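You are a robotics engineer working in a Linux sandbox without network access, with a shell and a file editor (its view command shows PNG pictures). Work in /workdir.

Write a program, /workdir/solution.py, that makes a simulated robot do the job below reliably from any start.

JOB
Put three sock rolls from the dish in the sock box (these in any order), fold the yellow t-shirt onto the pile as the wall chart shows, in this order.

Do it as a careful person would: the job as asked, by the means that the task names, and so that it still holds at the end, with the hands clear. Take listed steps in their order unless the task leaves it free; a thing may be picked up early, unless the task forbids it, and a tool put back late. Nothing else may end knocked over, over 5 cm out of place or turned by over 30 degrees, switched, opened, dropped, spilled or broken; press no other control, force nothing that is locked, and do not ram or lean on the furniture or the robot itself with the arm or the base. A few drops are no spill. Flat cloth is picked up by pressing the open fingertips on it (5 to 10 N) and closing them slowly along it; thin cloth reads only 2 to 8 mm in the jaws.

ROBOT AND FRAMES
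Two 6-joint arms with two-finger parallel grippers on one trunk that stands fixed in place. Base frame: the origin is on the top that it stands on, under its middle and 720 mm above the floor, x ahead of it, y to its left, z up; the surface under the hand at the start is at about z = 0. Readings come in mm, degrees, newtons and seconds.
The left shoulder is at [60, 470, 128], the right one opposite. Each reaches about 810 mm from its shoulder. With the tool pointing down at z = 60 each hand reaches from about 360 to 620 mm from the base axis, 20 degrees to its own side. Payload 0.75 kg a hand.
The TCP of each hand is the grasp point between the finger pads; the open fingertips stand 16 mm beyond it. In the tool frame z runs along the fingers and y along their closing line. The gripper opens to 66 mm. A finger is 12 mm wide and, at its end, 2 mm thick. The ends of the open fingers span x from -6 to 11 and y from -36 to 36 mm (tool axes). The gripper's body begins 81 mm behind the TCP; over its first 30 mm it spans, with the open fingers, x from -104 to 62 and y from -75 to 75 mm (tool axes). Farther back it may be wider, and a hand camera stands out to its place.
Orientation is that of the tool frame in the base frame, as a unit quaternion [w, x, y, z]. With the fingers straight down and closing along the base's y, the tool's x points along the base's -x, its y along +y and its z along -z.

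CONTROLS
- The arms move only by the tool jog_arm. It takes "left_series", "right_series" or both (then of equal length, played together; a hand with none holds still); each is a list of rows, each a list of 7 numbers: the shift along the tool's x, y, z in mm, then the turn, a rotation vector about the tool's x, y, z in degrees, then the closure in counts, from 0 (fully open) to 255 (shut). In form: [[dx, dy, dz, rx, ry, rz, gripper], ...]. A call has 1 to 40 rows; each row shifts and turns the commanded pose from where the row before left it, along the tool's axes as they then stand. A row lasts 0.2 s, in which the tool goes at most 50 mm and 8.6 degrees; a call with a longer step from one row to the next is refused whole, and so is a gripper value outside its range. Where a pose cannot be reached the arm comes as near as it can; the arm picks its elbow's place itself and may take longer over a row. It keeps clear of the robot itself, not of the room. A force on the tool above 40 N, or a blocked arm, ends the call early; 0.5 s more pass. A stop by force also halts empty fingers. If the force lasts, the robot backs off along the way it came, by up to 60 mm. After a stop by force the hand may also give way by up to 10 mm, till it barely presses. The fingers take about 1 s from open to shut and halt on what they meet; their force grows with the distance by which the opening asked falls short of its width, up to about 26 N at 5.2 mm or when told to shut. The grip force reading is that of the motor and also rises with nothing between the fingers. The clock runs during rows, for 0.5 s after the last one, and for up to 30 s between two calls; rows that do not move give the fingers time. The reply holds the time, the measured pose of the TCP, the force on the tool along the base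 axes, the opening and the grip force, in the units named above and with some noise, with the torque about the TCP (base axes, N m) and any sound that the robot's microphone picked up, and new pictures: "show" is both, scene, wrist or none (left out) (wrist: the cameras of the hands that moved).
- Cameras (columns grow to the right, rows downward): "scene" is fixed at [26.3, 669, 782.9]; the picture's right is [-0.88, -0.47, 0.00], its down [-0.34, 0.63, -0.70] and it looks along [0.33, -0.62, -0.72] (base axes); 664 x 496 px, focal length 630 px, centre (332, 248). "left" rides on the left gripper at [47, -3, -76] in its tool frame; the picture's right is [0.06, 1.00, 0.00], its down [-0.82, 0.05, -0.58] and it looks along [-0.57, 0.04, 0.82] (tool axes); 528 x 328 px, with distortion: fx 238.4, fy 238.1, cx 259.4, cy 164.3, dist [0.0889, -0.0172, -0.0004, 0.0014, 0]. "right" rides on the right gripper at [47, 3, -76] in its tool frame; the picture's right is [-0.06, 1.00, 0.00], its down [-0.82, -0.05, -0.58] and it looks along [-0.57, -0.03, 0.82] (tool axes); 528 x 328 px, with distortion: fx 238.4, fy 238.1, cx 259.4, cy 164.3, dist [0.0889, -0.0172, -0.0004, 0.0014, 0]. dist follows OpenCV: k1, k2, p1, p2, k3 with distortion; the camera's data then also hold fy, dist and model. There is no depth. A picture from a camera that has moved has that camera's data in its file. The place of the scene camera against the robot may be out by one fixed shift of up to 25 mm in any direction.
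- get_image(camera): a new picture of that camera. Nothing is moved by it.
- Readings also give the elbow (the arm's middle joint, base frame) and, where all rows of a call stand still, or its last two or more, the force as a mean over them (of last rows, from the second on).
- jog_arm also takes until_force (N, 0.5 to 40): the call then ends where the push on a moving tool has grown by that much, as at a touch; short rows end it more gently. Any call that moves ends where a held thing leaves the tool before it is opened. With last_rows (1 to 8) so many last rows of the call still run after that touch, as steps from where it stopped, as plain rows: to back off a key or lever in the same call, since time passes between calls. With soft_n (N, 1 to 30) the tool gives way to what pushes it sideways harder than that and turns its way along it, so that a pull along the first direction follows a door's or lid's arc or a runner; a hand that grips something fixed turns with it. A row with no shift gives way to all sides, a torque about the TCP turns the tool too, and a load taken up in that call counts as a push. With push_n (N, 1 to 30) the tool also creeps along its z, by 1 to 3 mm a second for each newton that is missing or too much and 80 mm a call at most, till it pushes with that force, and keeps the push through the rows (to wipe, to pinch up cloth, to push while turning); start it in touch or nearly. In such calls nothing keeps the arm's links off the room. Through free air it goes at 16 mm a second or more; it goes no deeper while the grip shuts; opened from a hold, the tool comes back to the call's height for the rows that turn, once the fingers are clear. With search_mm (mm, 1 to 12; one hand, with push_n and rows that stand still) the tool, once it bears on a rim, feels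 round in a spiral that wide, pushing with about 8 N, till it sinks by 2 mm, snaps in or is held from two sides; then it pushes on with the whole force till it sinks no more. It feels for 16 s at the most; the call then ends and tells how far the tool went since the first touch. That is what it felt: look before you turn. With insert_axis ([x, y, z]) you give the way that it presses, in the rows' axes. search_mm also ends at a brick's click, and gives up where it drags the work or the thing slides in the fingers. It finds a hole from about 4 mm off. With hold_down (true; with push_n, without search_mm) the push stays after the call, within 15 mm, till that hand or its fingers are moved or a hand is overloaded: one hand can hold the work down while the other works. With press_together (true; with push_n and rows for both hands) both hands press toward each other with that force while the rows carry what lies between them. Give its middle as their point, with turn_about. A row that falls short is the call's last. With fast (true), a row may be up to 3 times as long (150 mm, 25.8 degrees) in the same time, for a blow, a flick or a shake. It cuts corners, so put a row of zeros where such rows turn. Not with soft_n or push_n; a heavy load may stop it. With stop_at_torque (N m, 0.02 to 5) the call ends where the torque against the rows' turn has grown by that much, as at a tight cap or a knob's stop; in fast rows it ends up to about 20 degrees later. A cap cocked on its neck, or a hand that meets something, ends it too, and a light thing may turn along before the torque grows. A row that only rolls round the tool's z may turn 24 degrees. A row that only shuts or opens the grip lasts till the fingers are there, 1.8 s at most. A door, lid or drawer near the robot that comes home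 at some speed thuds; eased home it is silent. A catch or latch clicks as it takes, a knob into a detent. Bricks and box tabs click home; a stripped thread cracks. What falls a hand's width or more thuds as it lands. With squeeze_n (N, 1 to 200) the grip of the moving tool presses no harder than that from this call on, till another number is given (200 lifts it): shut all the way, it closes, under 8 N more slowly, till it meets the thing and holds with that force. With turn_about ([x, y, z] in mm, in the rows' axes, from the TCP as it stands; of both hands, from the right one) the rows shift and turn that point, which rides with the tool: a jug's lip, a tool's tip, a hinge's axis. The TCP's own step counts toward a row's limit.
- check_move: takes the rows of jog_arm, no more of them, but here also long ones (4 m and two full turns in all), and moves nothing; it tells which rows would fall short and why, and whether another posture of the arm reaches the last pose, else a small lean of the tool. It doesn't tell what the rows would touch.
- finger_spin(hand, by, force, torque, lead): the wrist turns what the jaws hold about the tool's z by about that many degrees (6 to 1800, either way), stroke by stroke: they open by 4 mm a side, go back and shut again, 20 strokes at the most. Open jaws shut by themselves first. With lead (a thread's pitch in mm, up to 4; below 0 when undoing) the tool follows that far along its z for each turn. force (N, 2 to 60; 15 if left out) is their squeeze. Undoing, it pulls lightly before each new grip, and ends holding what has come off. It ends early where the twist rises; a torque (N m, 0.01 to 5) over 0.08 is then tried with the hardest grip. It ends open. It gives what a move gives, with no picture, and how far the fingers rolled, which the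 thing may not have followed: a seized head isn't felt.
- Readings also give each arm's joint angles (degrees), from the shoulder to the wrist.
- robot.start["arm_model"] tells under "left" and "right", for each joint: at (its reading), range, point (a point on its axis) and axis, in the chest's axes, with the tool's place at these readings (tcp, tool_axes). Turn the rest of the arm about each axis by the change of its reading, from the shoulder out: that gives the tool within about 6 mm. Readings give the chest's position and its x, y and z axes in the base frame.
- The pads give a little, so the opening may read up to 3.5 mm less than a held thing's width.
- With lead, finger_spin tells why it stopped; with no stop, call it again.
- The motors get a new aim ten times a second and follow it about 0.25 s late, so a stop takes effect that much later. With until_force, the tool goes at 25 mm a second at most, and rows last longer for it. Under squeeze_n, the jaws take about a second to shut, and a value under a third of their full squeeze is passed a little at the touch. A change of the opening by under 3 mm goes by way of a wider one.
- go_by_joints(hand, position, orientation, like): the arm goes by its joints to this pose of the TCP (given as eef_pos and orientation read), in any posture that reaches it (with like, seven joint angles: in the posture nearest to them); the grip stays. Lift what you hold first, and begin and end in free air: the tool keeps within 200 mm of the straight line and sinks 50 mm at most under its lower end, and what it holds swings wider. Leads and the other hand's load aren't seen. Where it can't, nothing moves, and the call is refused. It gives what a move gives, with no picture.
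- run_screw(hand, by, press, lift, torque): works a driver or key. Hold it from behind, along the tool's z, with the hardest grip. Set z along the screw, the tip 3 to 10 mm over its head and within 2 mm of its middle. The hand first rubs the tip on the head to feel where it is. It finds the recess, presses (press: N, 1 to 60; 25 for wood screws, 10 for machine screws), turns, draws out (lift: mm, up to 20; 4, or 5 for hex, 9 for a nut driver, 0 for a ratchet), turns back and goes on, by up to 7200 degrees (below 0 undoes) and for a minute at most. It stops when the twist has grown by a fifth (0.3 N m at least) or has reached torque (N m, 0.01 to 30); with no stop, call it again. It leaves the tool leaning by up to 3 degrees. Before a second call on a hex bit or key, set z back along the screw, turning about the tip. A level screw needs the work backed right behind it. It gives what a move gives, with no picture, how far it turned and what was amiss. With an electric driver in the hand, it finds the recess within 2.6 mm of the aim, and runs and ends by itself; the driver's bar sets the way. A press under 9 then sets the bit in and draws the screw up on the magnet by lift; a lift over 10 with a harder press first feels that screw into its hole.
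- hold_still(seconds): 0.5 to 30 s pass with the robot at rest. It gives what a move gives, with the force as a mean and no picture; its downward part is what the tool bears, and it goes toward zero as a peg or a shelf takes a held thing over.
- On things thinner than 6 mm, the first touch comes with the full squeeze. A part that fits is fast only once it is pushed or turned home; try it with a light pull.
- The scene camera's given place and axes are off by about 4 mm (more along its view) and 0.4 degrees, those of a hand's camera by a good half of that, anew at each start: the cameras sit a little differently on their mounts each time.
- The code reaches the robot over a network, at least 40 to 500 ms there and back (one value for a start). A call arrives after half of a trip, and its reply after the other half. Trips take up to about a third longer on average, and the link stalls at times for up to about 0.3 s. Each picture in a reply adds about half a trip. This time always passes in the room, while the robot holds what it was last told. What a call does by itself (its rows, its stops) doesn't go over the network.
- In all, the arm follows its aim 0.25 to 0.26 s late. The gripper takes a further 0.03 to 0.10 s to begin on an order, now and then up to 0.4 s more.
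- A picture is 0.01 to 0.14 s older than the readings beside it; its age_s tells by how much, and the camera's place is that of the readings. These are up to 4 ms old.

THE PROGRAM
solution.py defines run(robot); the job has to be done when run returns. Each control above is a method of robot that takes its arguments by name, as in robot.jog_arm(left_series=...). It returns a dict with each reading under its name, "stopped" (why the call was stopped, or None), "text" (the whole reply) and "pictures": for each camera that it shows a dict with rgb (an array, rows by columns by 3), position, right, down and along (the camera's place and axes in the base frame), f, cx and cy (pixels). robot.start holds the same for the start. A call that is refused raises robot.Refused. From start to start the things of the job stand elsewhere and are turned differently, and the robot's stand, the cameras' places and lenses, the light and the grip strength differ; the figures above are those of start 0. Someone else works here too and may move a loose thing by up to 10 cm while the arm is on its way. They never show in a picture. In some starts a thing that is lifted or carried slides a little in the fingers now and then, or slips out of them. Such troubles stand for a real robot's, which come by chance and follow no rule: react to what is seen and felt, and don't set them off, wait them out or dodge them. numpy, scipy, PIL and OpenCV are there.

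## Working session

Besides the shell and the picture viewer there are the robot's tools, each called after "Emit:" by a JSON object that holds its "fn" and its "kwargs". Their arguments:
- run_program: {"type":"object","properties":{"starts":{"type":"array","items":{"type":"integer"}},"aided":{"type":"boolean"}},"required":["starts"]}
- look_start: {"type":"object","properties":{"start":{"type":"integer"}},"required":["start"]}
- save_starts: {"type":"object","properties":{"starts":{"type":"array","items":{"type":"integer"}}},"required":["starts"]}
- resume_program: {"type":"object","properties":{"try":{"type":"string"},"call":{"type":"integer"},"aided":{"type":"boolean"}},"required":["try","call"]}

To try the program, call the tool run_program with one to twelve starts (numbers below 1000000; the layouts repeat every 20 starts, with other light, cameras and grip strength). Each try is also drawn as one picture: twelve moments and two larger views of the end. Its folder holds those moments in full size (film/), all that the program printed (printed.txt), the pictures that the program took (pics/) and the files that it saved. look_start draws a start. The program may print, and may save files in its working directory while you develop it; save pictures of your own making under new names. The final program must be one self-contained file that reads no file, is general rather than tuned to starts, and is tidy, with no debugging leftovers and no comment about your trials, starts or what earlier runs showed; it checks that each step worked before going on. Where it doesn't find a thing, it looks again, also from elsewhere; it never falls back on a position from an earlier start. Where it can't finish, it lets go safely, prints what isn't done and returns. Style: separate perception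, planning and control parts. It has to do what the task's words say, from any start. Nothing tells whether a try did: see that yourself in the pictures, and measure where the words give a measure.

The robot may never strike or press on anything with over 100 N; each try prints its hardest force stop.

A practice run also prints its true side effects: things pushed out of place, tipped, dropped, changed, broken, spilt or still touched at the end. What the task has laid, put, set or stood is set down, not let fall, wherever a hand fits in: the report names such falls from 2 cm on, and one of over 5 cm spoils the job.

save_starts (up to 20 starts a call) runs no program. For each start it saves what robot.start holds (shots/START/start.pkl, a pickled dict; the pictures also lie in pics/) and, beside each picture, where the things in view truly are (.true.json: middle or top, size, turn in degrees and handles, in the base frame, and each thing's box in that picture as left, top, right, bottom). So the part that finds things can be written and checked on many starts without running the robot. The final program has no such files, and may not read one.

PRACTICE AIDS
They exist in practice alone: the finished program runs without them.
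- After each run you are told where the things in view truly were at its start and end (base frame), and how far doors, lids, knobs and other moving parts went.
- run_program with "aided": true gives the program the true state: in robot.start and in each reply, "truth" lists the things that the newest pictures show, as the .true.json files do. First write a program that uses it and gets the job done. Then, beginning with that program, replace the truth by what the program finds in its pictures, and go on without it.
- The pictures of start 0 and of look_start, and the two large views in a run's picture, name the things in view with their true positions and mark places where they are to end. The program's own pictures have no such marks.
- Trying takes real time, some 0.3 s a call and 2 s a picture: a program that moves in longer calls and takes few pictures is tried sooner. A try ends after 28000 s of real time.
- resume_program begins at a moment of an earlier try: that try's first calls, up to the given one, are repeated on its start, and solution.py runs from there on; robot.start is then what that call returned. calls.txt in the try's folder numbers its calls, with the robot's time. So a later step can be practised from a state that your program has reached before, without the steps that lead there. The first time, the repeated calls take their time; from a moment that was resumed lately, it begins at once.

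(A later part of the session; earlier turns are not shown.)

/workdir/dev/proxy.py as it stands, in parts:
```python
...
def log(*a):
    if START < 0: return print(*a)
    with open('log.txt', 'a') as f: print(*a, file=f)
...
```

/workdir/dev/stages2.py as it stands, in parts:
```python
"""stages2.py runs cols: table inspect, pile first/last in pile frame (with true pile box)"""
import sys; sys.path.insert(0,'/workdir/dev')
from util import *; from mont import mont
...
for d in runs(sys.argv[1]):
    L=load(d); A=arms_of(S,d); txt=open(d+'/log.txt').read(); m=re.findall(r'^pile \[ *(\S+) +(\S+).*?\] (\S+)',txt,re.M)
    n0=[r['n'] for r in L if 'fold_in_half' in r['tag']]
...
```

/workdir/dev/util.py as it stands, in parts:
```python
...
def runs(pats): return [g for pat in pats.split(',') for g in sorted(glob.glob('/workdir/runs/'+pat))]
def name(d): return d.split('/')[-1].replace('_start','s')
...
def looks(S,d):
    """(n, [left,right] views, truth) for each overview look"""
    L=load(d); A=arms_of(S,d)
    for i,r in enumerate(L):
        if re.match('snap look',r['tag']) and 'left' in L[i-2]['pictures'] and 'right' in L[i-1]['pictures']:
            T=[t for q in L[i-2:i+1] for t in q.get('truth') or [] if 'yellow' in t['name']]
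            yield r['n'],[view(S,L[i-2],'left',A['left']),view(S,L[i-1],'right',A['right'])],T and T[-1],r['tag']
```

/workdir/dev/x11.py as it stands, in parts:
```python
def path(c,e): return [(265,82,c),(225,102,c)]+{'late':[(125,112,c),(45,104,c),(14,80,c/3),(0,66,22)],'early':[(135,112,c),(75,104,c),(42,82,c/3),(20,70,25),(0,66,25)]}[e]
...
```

Emit:
{"fn": "run_program", "kwargs": {"starts": [1282,1310,1335,1359,1374,1387,1408,1425,1457,1462,1494,1510], "aided": true}}

```text
start 1282: the program ran to its end; ended at 331 s after 168 calls; force stops 0; side effects: none; picture: runs/030_start1282/film.png
truly, at the start (base frame, mm): sock roll middle [430.0, 243.0, 22.0], turned -92.0 degrees; sock box top [285.0, 340.0, 4.0], turned -90.0 degrees; sock roll middle [442.0, 314.0, 22.0], turned -99.0 degrees; sock roll middle [454.0, 385.0, 22.0], turned -106.0 degrees; small yellow t-shirt middle [282.0, -69.0, 32.0], its own corners (two of the hem, then the upper outer ends) [[361.0, -65.0, 1.0], [289.0, -73.0, 1.0], [233.0, 29.0, 1.0], [337.0, -146.0, 1.0]], the middle of its top edge [198.0, -47.0, 5.0], 20% lying open; folded pink t-shirt middle [282.0, -434.0, 31.0], turned -93.0 degrees; sock box middle [285.0, 340.0, 28.0], turned -90.0 degrees; folded blue t-shirt middle [287.0, -448.0, 10.0], turned -97.0 degrees; dish middle [442.0, 314.0, 8.0], turned -99.0 degrees
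truly, at the end (base frame, mm): sock roll middle [430.0, 243.0, 22.0], turned -92.0 degrees; sock box top [285.0, 340.0, 4.0], turned -90.0 degrees; sock roll middle [442.0, 314.0, 22.0], turned -99.0 degrees; sock roll middle [454.0, 385.0, 22.0], turned -106.0 degrees; small yellow t-shirt middle [282.0, -432.0, 54.0], its own corners (two of the hem, then the upper outer ends) [[333.0, -397.0, 53.0], [337.0, -462.0, 51.0], [313.0, -509.0, 53.0], [321.0, -378.0, 51.0]], the middle of its top edge [402.0, -433.0, 35.0], 30% lying open; folded pink t-shirt middle [282.0, -439.0, 31.0], turned -92.0 degrees; folded blue t-shirt middle [287.0, -449.0, 10.0], turned -97.0 degrees

start 1310: the program ran to its end; ended at 367 s after 177 calls; force stops 0; side effects: none; picture: runs/030_start1310/film.png
truly, at the start (base frame, mm): sock roll middle [444.0, 334.0, 22.0], turned -102.0 degrees; sock box top [285.0, 340.0, 4.0], turned -90.0 degrees; sock roll middle [430.0, 263.0, 22.0], turned -95.0 degrees; sock roll middle [459.0, 404.0, 22.0], turned -109.0 degrees; small yellow t-shirt middle [282.0, -69.0, 32.0], its own corners (two of the hem, then the upper outer ends) [[361.0, -65.0, 1.0], [289.0, -73.0, 1.0], [233.0, 29.0, 1.0], [337.0, -146.0, 1.0]], the middle of its top edge [198.0, -47.0, 5.0], 20% lying open; folded pink t-shirt middle [352.0, -449.0, 31.0], turned -71.0 degrees; folded blue t-shirt middle [365.0, -450.0, 10.0], turned -74.0 degrees; sock box middle [285.0, 340.0, 28.0], turned -90.0 degrees; dish middle [444.0, 334.0, 8.0], turned -102.0 degrees
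truly, at the end (base frame, mm): sock roll middle [444.0, 334.0, 22.0], turned -102.0 degrees; sock box top [285.0, 340.0, 4.0], turned -90.0 degrees; sock roll middle [430.0, 263.0, 22.0], turned -95.0 degrees; sock roll middle [459.0, 404.0, 22.0], turned -109.0 degrees; small yellow t-shirt middle [336.0, -445.0, 52.0], its own corners (two of the hem, then the upper outer ends) [[382.0, -346.0, 47.0], [399.0, -452.0, 56.0], [383.0, -528.0, 53.0], [380.0, -444.0, 53.0]], the middle of its top edge [447.0, -399.0, 43.0], 31% lying open; folded pink t-shirt middle [353.0, -452.0, 31.0], turned -71.0 degrees; folded blue t-shirt middle [365.0, -450.0, 10.0], turned -74.0 degrees

start 1335: the program ran to its end; ended at 310 s after 167 calls; force stops 0; side effects: none; picture: runs/030_start1335/film.png
truly, at the start (base frame, mm): sock roll middle [452.0, 256.0, 22.0], turned -85.0 degrees; sock box top [284.0, 330.0, 4.0], turned -97.0 degrees; sock roll middle [457.0, 400.0, 22.0], turned -99.0 degrees; sock roll middle [454.0, 328.0, 22.0], turned -92.0 degrees; small yellow t-shirt middle [282.0, -69.0, 32.0], its own corners (two of the hem, then the upper outer ends) [[361.0, -65.0, 1.0], [289.0, -73.0, 1.0], [233.0, 29.0, 1.0], [337.0, -146.0, 1.0]], the middle of its top edge [198.0, -47.0, 5.0], 20% lying open; folded pink t-shirt middle [295.0, -441.0, 31.0], turned -68.0 degrees; sock box middle [284.0, 330.0, 28.0], turned -97.0 degrees; folded blue t-shirt middle [308.0, -444.0, 10.0], turned -70.0 degrees; dish middle [454.0, 328.0, 8.0], turned -92.0 degrees
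truly, at the end (base frame, mm): sock roll middle [452.0, 256.0, 22.0], turned -85.0 degrees; sock box top [284.0, 330.0, 4.0], turned -97.0 degrees; sock roll middle [457.0, 400.0, 22.0], turned -99.0 degrees; sock roll middle [454.0, 328.0, 22.0], turned -92.0 degrees; small yellow t-shirt middle [290.0, -440.0, 54.0], its own corners (two of the hem, then the upper outer ends) [[347.0, -394.0, 51.0], [352.0, -445.0, 56.0], [312.0, -502.0, 61.0], [297.0, -397.0, 51.0]], the middle of its top edge [403.0, -408.0, 42.0], 29% lying open; folded pink t-shirt middle [295.0, -441.0, 31.0], turned -68.0 degrees; folded blue t-shirt middle [308.0, -444.0, 10.0], turned -70.0 degrees

start 1359: the program ran to its end; ended at 294 s after 165 calls; force stops 0; side effects: none; picture: runs/030_start1359/film.png
truly, at the start (base frame, mm): sock roll middle [448.0, 328.0, 22.0], turned -84.0 degrees; sock box top [275.0, 291.0, 4.0], turned -99.0 degrees; sock roll middle [455.0, 256.0, 22.0], turned -77.0 degrees; sock roll middle [441.0, 400.0, 22.0], turned -91.0 degrees; small yellow t-shirt middle [282.0, -69.0, 32.0], its own corners (two of the hem, then the upper outer ends) [[361.0, -65.0, 1.0], [289.0, -73.0, 1.0], [233.0, 29.0, 1.0], [337.0, -146.0, 1.0]], the middle of its top edge [198.0, -47.0, 5.0], 20% lying open; folded pink t-shirt middle [405.0, -439.0, 31.0], turned -71.0 degrees; folded blue t-shirt middle [419.0, -440.0, 10.0], turned -74.0 degrees; sock box middle [275.0, 291.0, 28.0], turned -99.0 degrees; dish middle [448.0, 328.0, 8.0], turned -84.0 degrees
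truly, at the end (base frame, mm): sock roll middle [448.0, 328.0, 22.0], turned -84.0 degrees; sock box top [275.0, 291.0, 4.0], turned -99.0 degrees; sock roll middle [455.0, 256.0, 22.0], turned -77.0 degrees; sock roll middle [441.0, 400.0, 22.0], turned -91.0 degrees; small yellow t-shirt middle [391.0, -443.0, 54.0], its own corners (two of the hem, then the upper outer ends) [[440.0, -378.0, 53.0], [454.0, -433.0, 64.0], [411.0, -491.0, 50.0], [414.0, -398.0, 49.0]], the middle of its top edge [501.0, -409.0, 43.0], 30% lying open; folded pink t-shirt middle [411.0, -449.0, 31.0], turned -69.0 degrees; folded blue t-shirt middle [419.0, -441.0, 10.0], turned -73.0 degrees

start 1374: the program ran to its end; ended at 267 s after 157 calls; force stops 0; side effects: none; picture: runs/030_start1374/film.png
truly, at the start (base frame, mm): sock roll middle [450.0, 327.0, 22.0], turned -97.0 degrees; sock box top [289.0, 328.0, 4.0], turned -91.0 degrees; sock roll middle [442.0, 255.0, 22.0], turned -90.0 degrees; sock roll middle [459.0, 398.0, 22.0], turned -104.0 degrees; small yellow t-shirt middle [282.0, -69.0, 32.0], its own corners (two of the hem, then the upper outer ends) [[361.0, -65.0, 1.0], [289.0, -73.0, 1.0], [233.0, 29.0, 1.0], [337.0, -146.0, 1.0]], the middle of its top edge [198.0, -47.0, 5.0], 20% lying open; folded pink t-shirt middle [402.0, -434.0, 31.0], turned -121.0 degrees; folded blue t-shirt middle [405.0, -442.0, 10.0], turned -123.0 degrees; sock box middle [289.0, 328.0, 28.0], turned -91.0 degrees; dish middle [450.0, 327.0, 8.0], turned -97.0 degrees
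truly, at the end (base frame, mm): sock roll middle [450.0, 327.0, 22.0], turned -97.0 degrees; sock box top [289.0, 328.0, 4.0], turned -91.0 degrees; sock roll middle [442.0, 255.0, 22.0], turned -90.0 degrees; sock roll middle [459.0, 398.0, 22.0], turned -104.0 degrees; small yellow t-shirt middle [397.0, -430.0, 55.0], its own corners (two of the hem, then the upper outer ends) [[473.0, -436.0, 50.0], [440.0, -479.0, 58.0], [367.0, -492.0, 59.0], [435.0, -409.0, 55.0]], the middle of its top edge [489.0, -502.0, 43.0], 29% lying open; folded pink t-shirt middle [400.0, -438.0, 31.0], turned -120.0 degrees; folded blue t-shirt middle [405.0, -442.0, 10.0], turned -123.0 degrees

start 1387: the program ran to its end; ended at 420 s after 200 calls; force stops 0; side effects: none; picture: runs/030_start1387/film.png
truly, at the start (base frame, mm): sock roll middle [454.0, 394.0, 22.0], turned -107.0 degrees; sock box top [270.0, 338.0, 4.0], turned -93.0 degrees; sock roll middle [430.0, 252.0, 22.0], turned -93.0 degrees; sock roll middle [442.0, 323.0, 22.0], turned -100.0 degrees; small yellow t-shirt middle [282.0, -69.0, 32.0], its own corners (two of the hem, then the upper outer ends) [[361.0, -65.0, 1.0], [289.0, -73.0, 1.0], [233.0, 29.0, 1.0], [337.0, -146.0, 1.0]], the middle of its top edge [198.0, -47.0, 5.0], 20% lying open; folded pink t-shirt middle [382.0, -448.0, 31.0], turned -102.0 degrees; folded blue t-shirt middle [390.0, -461.0, 10.0], turned -105.0 degrees; dish middle [442.0, 323.0, 8.0], turned -100.0 degrees; sock box middle [270.0, 338.0, 28.0], turned -93.0 degrees
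truly, at the end (base frame, mm): sock roll middle [454.0, 394.0, 22.0], turned -107.0 degrees; sock box top [270.0, 338.0, 4.0], turned -93.0 degrees; sock roll middle [430.0, 252.0, 22.0], turned -93.0 degrees; sock roll middle [442.0, 323.0, 22.0], turned -100.0 degrees; small yellow t-shirt middle [366.0, -443.0, 54.0], its own corners (two of the hem, then the upper outer ends) [[433.0, -439.0, 58.0], [416.0, -485.0, 57.0], [376.0, -451.0, 49.0], [400.0, -378.0, 53.0]], the middle of its top edge [481.0, -467.0, 43.0], 30% lying open; folded pink t-shirt middle [381.0, -455.0, 31.0], turned -101.0 degrees; folded blue t-shirt middle [389.0, -462.0, 10.0], turned -105.0 degrees

start 1408: the program ran to its end; ended at 374 s after 177 calls; force stops 0; side effects: none; picture: runs/030_start1408/film.png
truly, at the start (base frame, mm): sock roll middle [463.0, 388.0, 22.0], turned -100.0 degrees; sock box top [278.0, 325.0, 4.0], turned -92.0 degrees; sock roll middle [460.0, 317.0, 22.0], turned -93.0 degrees; sock roll middle [456.0, 245.0, 22.0], turned -86.0 degrees; small yellow t-shirt middle [282.0, -69.0, 32.0], its own corners (two of the hem, then the upper outer ends) [[361.0, -65.0, 1.0], [289.0, -73.0, 1.0], [233.0, 29.0, 1.0], [337.0, -146.0, 1.0]], the middle of its top edge [198.0, -47.0, 5.0], 20% lying open; folded pink t-shirt middle [397.0, -453.0, 31.0], turned -113.0 degrees; folded blue t-shirt middle [402.0, -460.0, 10.0], turned -116.0 degrees; sock box middle [278.0, 325.0, 28.0], turned -92.0 degrees; dish middle [460.0, 317.0, 8.0], turned -93.0 degrees
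truly, at the end (base frame, mm): sock roll middle [463.0, 388.0, 22.0], turned -100.0 degrees; sock box top [278.0, 325.0, 4.0], turned -92.0 degrees; sock roll middle [460.0, 317.0, 22.0], turned -93.0 degrees; sock roll middle [456.0, 245.0, 22.0], turned -86.0 degrees; small yellow t-shirt middle [387.0, -443.0, 51.0], its own corners (two of the hem, then the upper outer ends) [[455.0, -449.0, 48.0], [428.0, -519.0, 50.0], [339.0, -511.0, 53.0], [433.0, -467.0, 54.0]], the middle of its top edge [503.0, -486.0, 43.0], 31% lying open; folded pink t-shirt middle [390.0, -469.0, 31.0], turned -112.0 degrees; folded blue t-shirt middle [400.0, -463.0, 10.0], turned -115.0 degrees

start 1425: the program ran to its end; ended at 335 s after 162 calls; force stops 0; side effects: none; picture: runs/030_start1425/film.png
truly, at the start (base frame, mm): sock roll middle [448.0, 243.0, 22.0], turned -82.0 degrees; sock box top [274.0, 333.0, 4.0], turned -86.0 degrees; sock roll middle [447.0, 315.0, 22.0], turned -89.0 degrees; sock roll middle [446.0, 387.0, 22.0], turned -96.0 degrees; small yellow t-shirt middle [282.0, -69.0, 32.0], its own corners (two of the hem, then the upper outer ends) [[361.0, -65.0, 1.0], [289.0, -73.0, 1.0], [233.0, 29.0, 1.0], [337.0, -146.0, 1.0]], the middle of its top edge [198.0, -47.0, 5.0], 20% lying open; folded pink t-shirt middle [374.0, -440.0, 31.0], turned -91.0 degrees; folded blue t-shirt middle [384.0, -450.0, 10.0], turned -94.0 degrees; sock box middle [274.0, 333.0, 28.0], turned -86.0 degrees; dish middle [447.0, 315.0, 8.0], turned -89.0 degrees
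truly, at the end (base frame, mm): sock roll middle [448.0, 243.0, 22.0], turned -82.0 degrees; sock box top [274.0, 333.0, 4.0], turned -86.0 degrees; sock roll middle [447.0, 315.0, 22.0], turned -89.0 degrees; sock roll middle [446.0, 387.0, 22.0], turned -96.0 degrees; small yellow t-shirt middle [360.0, -437.0, 54.0], its own corners (two of the hem, then the upper outer ends) [[429.0, -398.0, 53.0], [418.0, -444.0, 59.0], [381.0, -488.0, 53.0], [383.0, -388.0, 51.0]], the middle of its top edge [474.0, -437.0, 43.0], 29% lying open; folded pink t-shirt middle [374.0, -443.0, 31.0], turned -90.0 degrees; folded blue t-shirt middle [384.0, -450.0, 10.0], turned -94.0 degrees

start 1457: the program ran to its end; ended at 284 s after 163 calls; force stops 0; side effects: none; picture: runs/030_start1457/film.png
truly, at the start (base frame, mm): sock roll middle [446.0, 257.0, 22.0], turned -89.0 degrees; sock box top [273.0, 311.0, 4.0], turned -99.0 degrees; sock roll middle [453.0, 329.0, 22.0], turned -96.0 degrees; sock roll middle [461.0, 400.0, 22.0], turned -103.0 degrees; small yellow t-shirt middle [282.0, -69.0, 32.0], its own corners (two of the hem, then the upper outer ends) [[361.0, -65.0, 1.0], [289.0, -73.0, 1.0], [233.0, 29.0, 1.0], [337.0, -146.0, 1.0]], the middle of its top edge [198.0, -47.0, 5.0], 20% lying open; folded pink t-shirt middle [410.0, -452.0, 31.0], turned -105.0 degrees; folded blue t-shirt middle [417.0, -463.0, 10.0], turned -108.0 degrees; sock box middle [273.0, 311.0, 28.0], turned -99.0 degrees; dish middle [453.0, 329.0, 8.0], turned -96.0 degrees
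truly, at the end (base frame, mm): sock roll middle [446.0, 257.0, 22.0], turned -89.0 degrees; sock box top [273.0, 311.0, 4.0], turned -99.0 degrees; sock roll middle [453.0, 329.0, 22.0], turned -96.0 degrees; sock roll middle [461.0, 400.0, 22.0], turned -103.0 degrees; small yellow t-shirt middle [401.0, -452.0, 54.0], its own corners (two of the hem, then the upper outer ends) [[469.0, -432.0, 51.0], [442.0, -493.0, 50.0], [427.0, -519.0, 57.0], [448.0, -426.0, 51.0]], the middle of its top edge [522.0, -475.0, 42.0], 30% lying open; folded pink t-shirt middle [410.0, -452.0, 31.0], turned -105.0 degrees; folded blue t-shirt middle [417.0, -463.0, 10.0], turned -108.0 degrees

start 1462: the program ran to its end; ended at 308 s after 163 calls; force stops 0; side effects: none; picture: runs/030_start1462/film.png
truly, at the start (base frame, mm): sock roll middle [430.0, 243.0, 22.0], turned -92.0 degrees; sock box top [285.0, 340.0, 4.0], turned -90.0 degrees; sock roll middle [442.0, 314.0, 22.0], turned -99.0 degrees; sock roll middle [454.0, 385.0, 22.0], turned -106.0 degrees; small yellow t-shirt middle [282.0, -69.0, 32.0], its own corners (two of the hem, then the upper outer ends) [[361.0, -65.0, 1.0], [289.0, -73.0, 1.0], [233.0, 29.0, 1.0], [337.0, -146.0, 1.0]], the middle of its top edge [198.0, -47.0, 5.0], 20% lying open; folded pink t-shirt middle [282.0, -434.0, 31.0], turned -93.0 degrees; folded blue t-shirt middle [287.0, -448.0, 10.0], turned -97.0 degrees; sock box middle [285.0, 340.0, 28.0], turned -90.0 degrees; dish middle [442.0, 314.0, 8.0], turned -99.0 degrees
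truly, at the end (base frame, mm): sock roll middle [430.0, 243.0, 22.0], turned -92.0 degrees; sock box top [285.0, 340.0, 4.0], turned -90.0 degrees; sock roll middle [442.0, 314.0, 22.0], turned -99.0 degrees; sock roll middle [454.0, 385.0, 22.0], turned -106.0 degrees; small yellow t-shirt middle [283.0, -421.0, 51.0], its own corners (two of the hem, then the upper outer ends) [[355.0, -382.0, 49.0], [346.0, -515.0, 63.0], [312.0, -485.0, 55.0], [300.0, -396.0, 52.0]], the middle of its top edge [403.0, -415.0, 38.0], 31% lying open; folded pink t-shirt middle [282.0, -446.0, 31.0], turned -91.0 degrees; folded blue t-shirt middle [287.0, -449.0, 10.0], turned -96.0 degrees

start 1494: the program ran to its end; ended at 316 s after 160 calls; force stops 0; side effects: none; picture: runs/030_start1494/film.png
truly, at the start (base frame, mm): sock roll middle [450.0, 327.0, 22.0], turned -97.0 degrees; sock box top [289.0, 328.0, 4.0], turned -91.0 degrees; sock roll middle [442.0, 255.0, 22.0], turned -90.0 degrees; sock roll middle [459.0, 398.0, 22.0], turned -104.0 degrees; small yellow t-shirt middle [282.0, -69.0, 32.0], its own corners (two of the hem, then the upper outer ends) [[361.0, -65.0, 1.0], [289.0, -73.0, 1.0], [233.0, 29.0, 1.0], [337.0, -146.0, 1.0]], the middle of its top edge [198.0, -47.0, 5.0], 20% lying open; folded pink t-shirt middle [402.0, -434.0, 31.0], turned -121.0 degrees; folded blue t-shirt middle [405.0, -442.0, 10.0], turned -123.0 degrees; sock box middle [289.0, 328.0, 28.0], turned -91.0 degrees; dish middle [450.0, 327.0, 8.0], turned -97.0 degrees
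truly, at the end (base frame, mm): sock roll middle [450.0, 327.0, 22.0], turned -97.0 degrees; sock box top [289.0, 328.0, 4.0], turned -91.0 degrees; sock roll middle [442.0, 255.0, 22.0], turned -90.0 degrees; sock roll middle [459.0, 398.0, 22.0], turned -104.0 degrees; small yellow t-shirt middle [399.0, -435.0, 55.0], its own corners (two of the hem, then the upper outer ends) [[477.0, -430.0, 54.0], [434.0, -482.0, 56.0], [376.0, -497.0, 51.0], [446.0, -412.0, 55.0]], the middle of its top edge [497.0, -499.0, 43.0], 30% lying open; folded pink t-shirt middle [400.0, -438.0, 31.0], turned -120.0 degrees; folded blue t-shirt middle [405.0, -442.0, 10.0], turned -123.0 degrees

start 1510: the program ran to its end; ended at 324 s after 171 calls; force stops 0; side effects: none; picture: runs/030_start1510/film.png
truly, at the start (base frame, mm): sock roll middle [444.0, 334.0, 22.0], turned -102.0 degrees; sock box top [285.0, 340.0, 4.0], turned -90.0 degrees; sock roll middle [430.0, 263.0, 22.0], turned -95.0 degrees; sock roll middle [459.0, 404.0, 22.0], turned -109.0 degrees; small yellow t-shirt middle [282.0, -69.0, 32.0], its own corners (two of the hem, then the upper outer ends) [[361.0, -65.0, 1.0], [289.0, -73.0, 1.0], [233.0, 29.0, 1.0], [337.0, -146.0, 1.0]], the middle of its top edge [198.0, -47.0, 5.0], 20% lying open; folded pink t-shirt middle [352.0, -449.0, 31.0], turned -71.0 degrees; folded blue t-shirt middle [365.0, -450.0, 10.0], turned -74.0 degrees; sock box middle [285.0, 340.0, 28.0], turned -90.0 degrees; dish middle [444.0, 334.0, 8.0], turned -102.0 degrees
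truly, at the end (base frame, mm): sock roll middle [444.0, 334.0, 22.0], turned -102.0 degrees; sock box top [285.0, 340.0, 4.0], turned -90.0 degrees; sock roll middle [430.0, 263.0, 22.0], turned -95.0 degrees; sock roll middle [459.0, 404.0, 22.0], turned -109.0 degrees; small yellow t-shirt middle [336.0, -449.0, 54.0], its own corners (two of the hem, then the upper outer ends) [[391.0, -405.0, 48.0], [393.0, -463.0, 50.0], [378.0, -505.0, 57.0], [341.0, -396.0, 51.0]], the middle of its top edge [445.0, -400.0, 43.0], 30% lying open; folded pink t-shirt middle [352.0, -449.0, 31.0], turned -71.0 degrees; folded blue t-shirt middle [365.0, -450.0, 10.0], turned -74.0 degrees
```

```bash
cd /workdir; cat > dev/brief.py <<'E'
import sys; sys.path.insert(0,'/workdir/dev')
from util import *
for d in runs(sys.argv[1]):
    t=open(d+'/log.txt').read(); f=lambda k:[re.sub(r'\s+',' ',re.sub(r'(\d)\.\d*',r'\1',x)).replace('[ ','[').replace(' ]',']') for x in re.findall('^'+k+r'\b ?(.*)',t,re.M)]
    K=f('PACKET'); on=[k[3:] for k in K if k.startswith('42')]; tb=[k[2:] for k in K if k.startswith('0')]
    print(name(d),*[p[2:] for p in f('P')],'looks',len(re.findall('snap look',t)),'T',*tb[-1:],'S',len(f('SCOOP')),*on[:1],len(on),*on[-1:],'G',*f('GAPS')[:1],'R',*f('RESULT'),*f('FLAWS'),*[x[:50] for x in f('TROUBLE')],*f('MISSED'),*f('SHORT'))
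E
python3 dev/brief.py '030_*'; python3 dev/stages2.py '030_*' 9 2>/dev/null
```

```text
030s1282 -12 late looks 6 T [230 182 10 97 39 28 3 0] S 1 [221 189 9 98 41 25 3 2] 3 [222 189 9 98 34 25 3 4] G [6 21 7 14] R [8 2 1 0] []
030s1310 -24 late looks 6 T [227 190 9 96 37 26 2 4] S 1 [227 197 10 97 45 23 2 8] 4 [227 199 9 97 31 23 2 10] G [15 28 8 4] R [-2 8 2 0] []
030s1335 -12 early looks 6 T [226 180 12 97 41 26 3 -2] S 1 [217 185 8 99 40 24 4 -2] 2 [218 184 10 99 36 26 4 -2] G [6 22 5 4] R [6 3 -5 0] []
030s1359 -24 early looks 6 T [220 181 11 97 38 27 3 -8] S 1 [223 186 13 97 38 26 3 -4] 2 [222 186 12 97 36 27 3 -4] G [16 14 4 6] R [-1 -0 3 0] []
030s1374 -12 late looks 6 T [218 185 11 97 38 29 3 -10] S 1 [220 185 10 97 36 27 3 -6] 1 [220 185 10 97 36 27 3 -6] G [18 12 8 10] R [7 0 -0 0] []
030s1387 -24 late looks 8 T [219 186 11 98 36 25 3 6] S 1 [217 191 10 98 39 26 3 8] 3 [218 192 9 98 30 24 3 8] G [8 21 4 6] R [-2 -1 0 0] []
030s1408 -12 early looks 6 T [222 192 9 97 42 25 3 8] S 1 [222 193 4 95 43 24 3 14] 4 [224 194 6 96 32 22 3 14] G [17 29 16 10] R [2 5 -1 316] []
030s1425 -24 early looks 6 T [223 178 11 97 41 31 3 0] S 1 [218 183 9 97 39 28 3 0] 2 [219 184 10 97 36 29 2 0] G [12 21 7 11] R [-1 1 1 0] []
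030s1457 -12 late looks 6 T [233 179 12 97 33 24 3 8] S 1 [226 186 11 98 38 26 3 6] 2 [226 185 9 99 32 26 3 6] G [10 20 5 4] R [4 -1 3 0] []
030s1462 -24 late looks 6 T [225 204 13 95 35 25 2 18] S 1 [220 201 9 94 34 25 3 24] 2 [218 201 7 95 34 26 3 22] G [15 37 11 16] R [8 4 0 384] []
030s1494 -12 early looks 6 T [224 188 11 97 37 28 3 0] S 1 [223 191 10 97 34 24 2 4] 1 [223 191 10 97 34 24 2 4] G [13 19 5 9] R [10 -3 0 0] []
030s1510 -24 early looks 6 T [227 175 9 98 39 27 2 4] S 1 [226 187 9 98 39 26 3 10] 3 [228 186 10 98 34 26 3 12] G [11 13 7 2] R [-3 6 2 0] []
```

View /workdir/tmp/m.png

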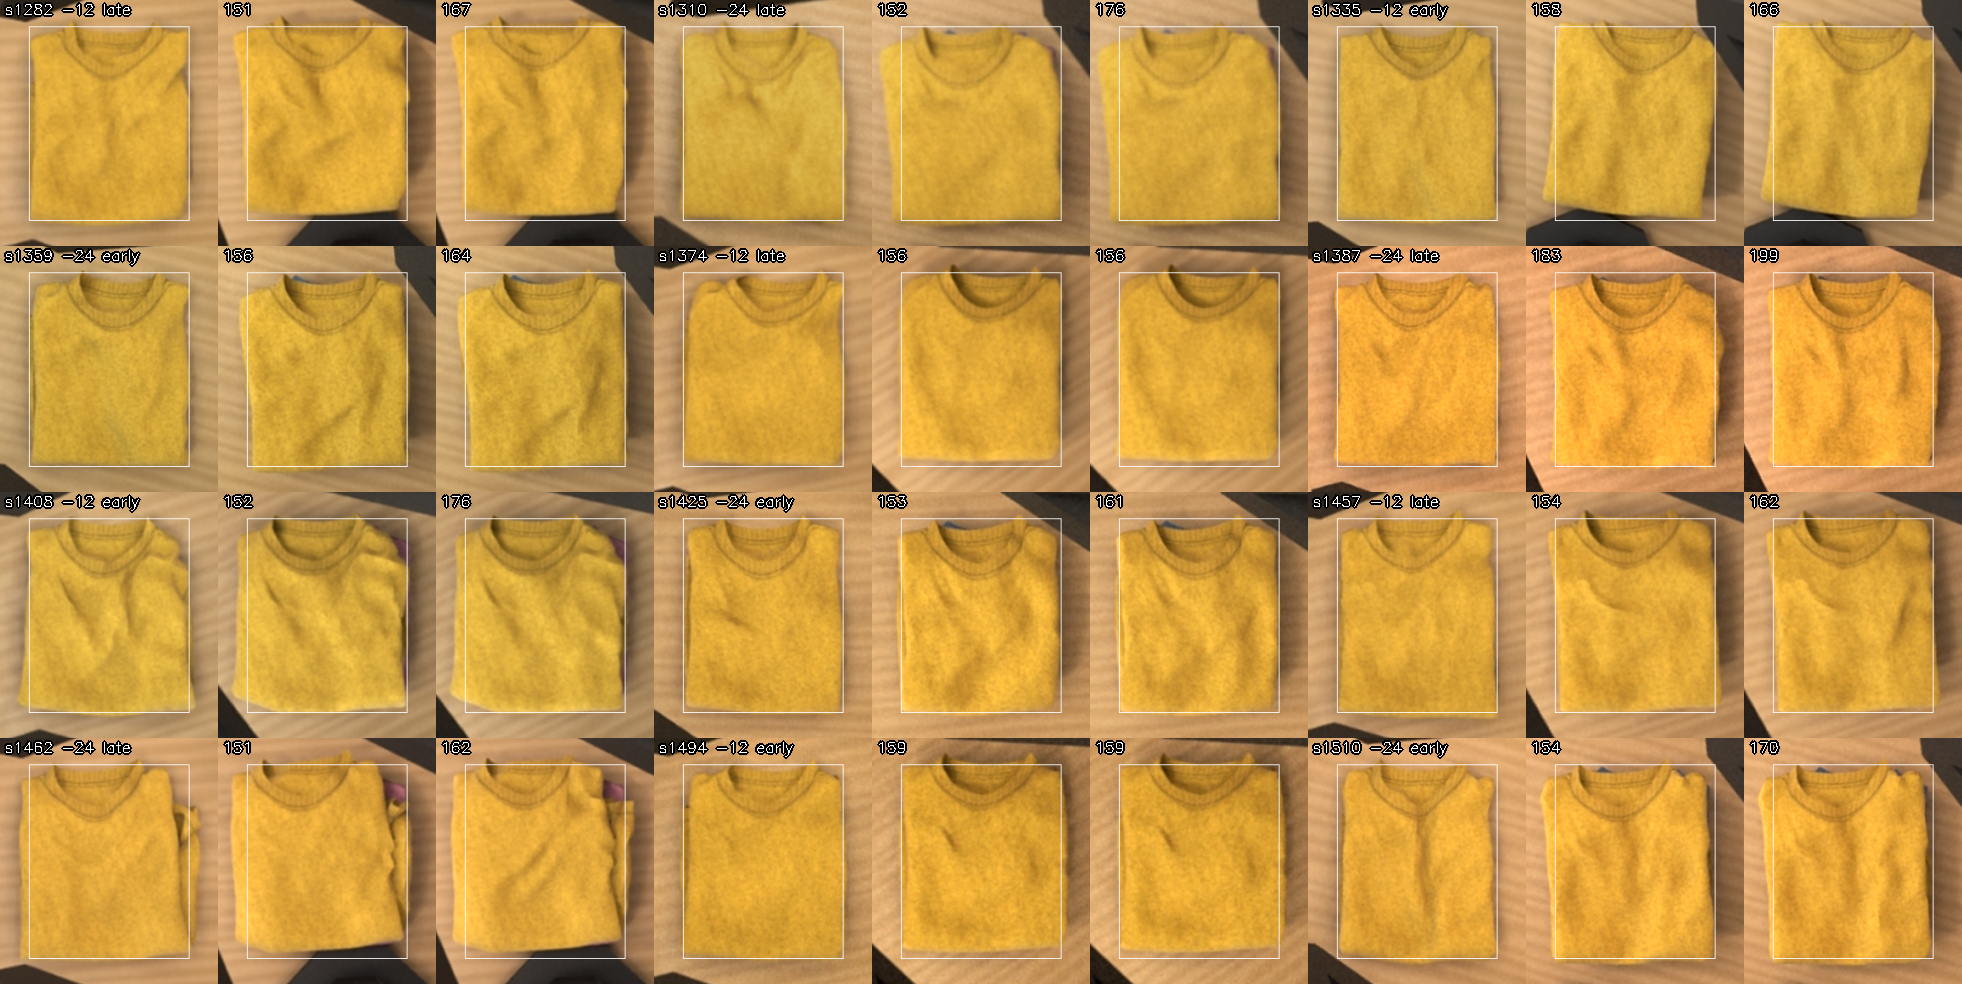

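```bash
cd /workdir && wc -l src/*.py && cat build.sh && cat dev/res.py && cat src/00_head.py src/10_geometry.py
```

```text
   15 src/00_head.py
  143 src/10_geometry.py
  471 src/20_perception.py
  276 src/30_planning.py
  321 src/40_control.py
  546 src/50_job.py
 1772 total
#!/bin/bash
# build.sh [dev files...]  (no args: final)
cd /workdir
python3 - "$@" <<'P'
import sys,glob,re
parts=[open(f).read().strip('\n') for f in sorted(glob.glob('src/*.py'))]
if len(sys.argv)>1: parts+=[open(f).read().strip('\n') for f in sys.argv[1:] if f!='dev']+[open('dev/proxy.py').read()]
t='\n\n\n'.join(parts).rstrip('\n')+'\n'
if len(sys.argv)==1: t=''.join(l for l in t.splitlines(True) if not l.rstrip().endswith('#DEV'))
open('solution.py','w').write(t); compile(t,'solution.py','exec'); print('built',t.count('\n'),'lines')
P
P=dict(roll=(140,20))
def cheat_face(job,shirt):
    if START<0: return True
    S=job.rig.robot.truth.get('small yellow t-shirt')
    if S: c=np.array(S['own_corners']); log('FACEDOWN',np.cross(S['neck']-c[0],c[1]-c[0])[2]>0,*shirt.origin[:2].round(1),round(shirt.yaw,1))
def save_state(arms):
    if START>=0: pickle.dump({'arms':[np.r_[a.offsets,a.camera_error,a.table_tint] for a in arms]},open('state.pkl','wb'))
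def restore(robot,src):
    rig=Rig(robot); st=pickle.load(open('/workdir/runs/'+src+'/state.pkl','rb'))
    if START>=0: pickle.dump(st,open('state.pkl','wb'))
    for h,v in zip(rig.hands,st['arms']): h.arm.offsets,h.arm.camera_error,h.arm.table_tint=v[:6],v[6:12],v[12:]
    return ShirtJob(rig)
class Out(Exception): pass
def limit(robot,job,n):
    _l=job.look; c=[0]
    def look():
        _l(); c[0]+=1
        if START<0 or c[0]>n: raise Out()
    job.look=look

def corners(job,F,tag):
    snap('drag'); S=job.rig.robot.truth.get('small yellow t-shirt'); h=job.rig.right
    if not S: return
    C=np.array(S['corners']); a,c=Frame(h.tip,F.yaw).local(C); k=np.argsort(c)[:2]; k=k[np.argsort(-a[k])]
    log('C',round(h.attitude[2]),'z',round(h.tip[2]),'collar,fold corner',np.c_[a,c,C[:,2]][k].round().tolist(),'left',np.sort(c)[2:].round(),job.rig.robot.truth['folded pink t-shirt']['centre'])
"""Put the sock rolls in their box, then fold the yellow t-shirt onto the pile.

Lengths are in mm, angles in degrees, forces in newtons, places in the base frame.
"""
import re
from collections import namedtuple
from contextlib import suppress
from itertools import combinations, permutations

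import cv2
import numpy as np
from scipy.ndimage import gaussian_filter, median_filter
from scipy.optimize import least_squares, minimize
from scipy.spatial import cKDTree
from scipy.spatial.transform import Rotation
# ---------------------------------------------------------------------------
# Geometry
# ---------------------------------------------------------------------------

UP = np.array([0.0, 0.0, 1.0])
TIP = np.array([2.5, 0.0, 16.0])  # middle of the fingertips from the TCP, tool axes

Pose = namedtuple("Pose", "tip axes")


def turn(x=0.0, y=0.0, z=0.0):
    """Rotation matrix of a rotation vector in degrees."""
    return cv2.Rodrigues(np.radians([x, y, z]).astype(float))[0]


def turn_between(first, second):
    """Rotation vector in degrees, in the first frame's axes, that leads to the second."""
    return Rotation.from_matrix(first.T @ second).as_rotvec(degrees=True)


def length(vector):
    return float(np.linalg.norm(vector))


def unit(vector):
    return vector / max(length(vector), 1e-9)


def heading(vector):
    return float(np.degrees(np.arctan2(vector[1], vector[0])))


def direction(angle):
    return np.array([np.cos(np.radians(angle)), np.sin(np.radians(angle)), 0.0])


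def wrap(angle, period=360.0):
    return (angle + period / 2) % period - period / 2


def at_height(point, z=0.0):
    return np.array([point[0], point[1], z], float)


def attitude_of(pose):
    """Yaw, pitch and lean of a pose, as Arm.pose takes them."""
    ahead, sideways, fingers = (pose.axes * [-1, 1, 1]).T
    return heading(ahead), np.degrees(np.arcsin(ahead[2])), heading([-fingers[2], sideways[2]])


class Frame:
    """A level frame on the table: 'along' points at its yaw, 'across' to the left of that."""

    def __init__(self, origin, yaw):
        self.origin, self.yaw = at_height(origin), wrap(yaw)
        self.along, self.across = direction(yaw), direction(yaw + 90)

    def ahead(self):
        """The frame with the same origin and axis that points away from the robot."""
        return Frame(self.origin, wrap(self.yaw, 180))

    def point(self, along, across=0.0, z=0.0):
        return self.origin + along * self.along + across * self.across + z * UP

    def place(self, template):
        """The base-frame points of an array of (along, across) pairs."""
        return self.origin + template @ [self.along, self.across]

    def local(self, points):
        """The along and across coordinates of base-frame points."""
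        offset = np.asarray(points)[..., :2] - self.origin[:2]
        return offset @ self.along[:2], offset @ self.across[:2]


class Arm:
    """Kinematics of one arm. Joints: base, shoulder, elbow, forearm roll, wrist, tool roll."""

    UPPER, FORE, HAND, SLANT = 305.94, 300.0, 199.8, 11.31
    REACH = 590.0  # shoulder to wrist, short of a straight elbow
    ELBOW_ROOM = 80.0  # how far the elbow may stand outside its shoulder
    TRUNK_ROOM = 128.0  # what the wrist keeps from the trunk's axis
    BODY = np.array([[x, y, -97.0] for x in (-104, 62) for y in (-75, 75)])
    TILTS = np.array([(p, l) for p in range(-40, 81) for l in range(-50, 51, 2)], float)
    TILTED = Rotation.from_euler("YX", TILTS * [-1, 1], degrees=True).as_matrix() * [-1, 1, -1]

    def __init__(self, side):
        self.side = side
        self.shoulder = np.array([60.0, 470.0 * side, 128.0])
        self.offsets = np.zeros(6)  # true joint angles less their readings
        self.camera_error = np.zeros(6)  # the camera's turn and shift on its mount
        self.table_tint = np.zeros(2)  # how this arm's camera sees the table's colour

    def forward(self, q):
        base = turn(z=q[0])
        elbow = self.shoulder + self.UPPER * (base @ turn(y=q[1] + self.SLANT))[:, 2]
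        forearm = base @ turn(y=q[1] + q[2])
        axes = forearm @ turn(z=q[3]) @ turn(y=q[4]) @ turn(z=q[5])
        return Pose(elbow + self.FORE * forearm[:, 2] + axes @ (TIP + self.HAND * UP), axes)

    def inverse(self, pose):
        """The joint angles for a pose; with many tool axes, an array for each joint."""
        x, y, z = (pose.tip - pose.axes @ (TIP + self.HAND * UP) - self.shoulder).T
        span, excess = np.sqrt(x * x + y * y + z * z), self.UPPER ** 2 - self.FORE ** 2
        upper = np.arccos(np.clip((span ** 2 + excess) / (2 * self.UPPER * span), -1, 1))
        fore = np.arccos(np.clip((span ** 2 - excess) / (2 * self.FORE * span), -1, 1))
        base, slope = np.arctan2(y, x), np.arctan2(np.hypot(x, y), z) + fore
        forearm = Rotation.from_euler("ZY", np.stack([base, slope], -1)).as_matrix()
        hand = np.einsum("...ki,...kj->ij...", forearm, pose.axes)
        slant = np.radians(self.SLANT)
        return np.degrees([base, slope - fore - upper - slant, upper + fore + slant,
                           np.arctan2(hand[1, 2], hand[0, 2]), np.arccos(np.clip(hand[2, 2], -1, 1)),
                           np.arctan2(hand[2, 1], -hand[2, 0])])

    def pose(self, tip, yaw, pitch=0.0, lean=0.0):
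        """The pose at this fingertip place whose tilt is nearest to the one asked and in reach.

        The jaws close across the yaw. Pitch points the fingers toward the yaw and keeps both
        tips level; lean points them to the left of it.
        """
        axes = turn(z=yaw) @ self.TILTED
        base, shoulder, elbow, twist, bend, roll = self.inverse(Pose(tip, axes))
        wrist = tip - axes @ (TIP + self.HAND * UP) - self.shoulder
        elbow_radius = self.UPPER * np.sin(np.radians(shoulder + self.SLANT))
        lowest = tip[2] + (axes[:, 2] @ self.BODY.T).min(1)
        faults = [np.linalg.norm(wrist, axis=1) - self.REACH, 110 - np.hypot(*wrist.T[:2]),
                  shoulder - 66, elbow - 170, bend - 120, 18 - bend, np.abs(twist) - 120,
                  np.abs(wrap(twist + roll) - twist) - 166, 25 - lowest,
                  np.minimum(10 - wrist[:, 0], -self.side * wrist[:, 1] - 220),
                  self.TRUNK_ROOM - np.hypot(*(wrist + self.shoulder).T[:2]),
                  self.side * elbow_radius * np.sin(np.radians(base)) - self.ELBOW_ROOM]
        cost = (self.TILTS - [pitch, lean]) ** 2 @ [1, 3] + 1e3 * np.maximum(faults, 0).sum(0)
        return Pose(np.array(tip, float), axes[cost.argmin()])

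    def azimuth(self, point):
        return heading(point[:2] - self.shoulder[:2])

    def easy_yaw(self, point, yaw):
        """Of the two yaws with this closing line, the one that faces away from the shoulder."""
        return self.azimuth(point) + wrap(yaw - self.azimuth(point), 180)

    def mirrored(self, q):
        """This arm's version of a posture of the left arm."""
        return np.array(q, float) * [self.side, 1, 1, self.side, 1, self.side]
```

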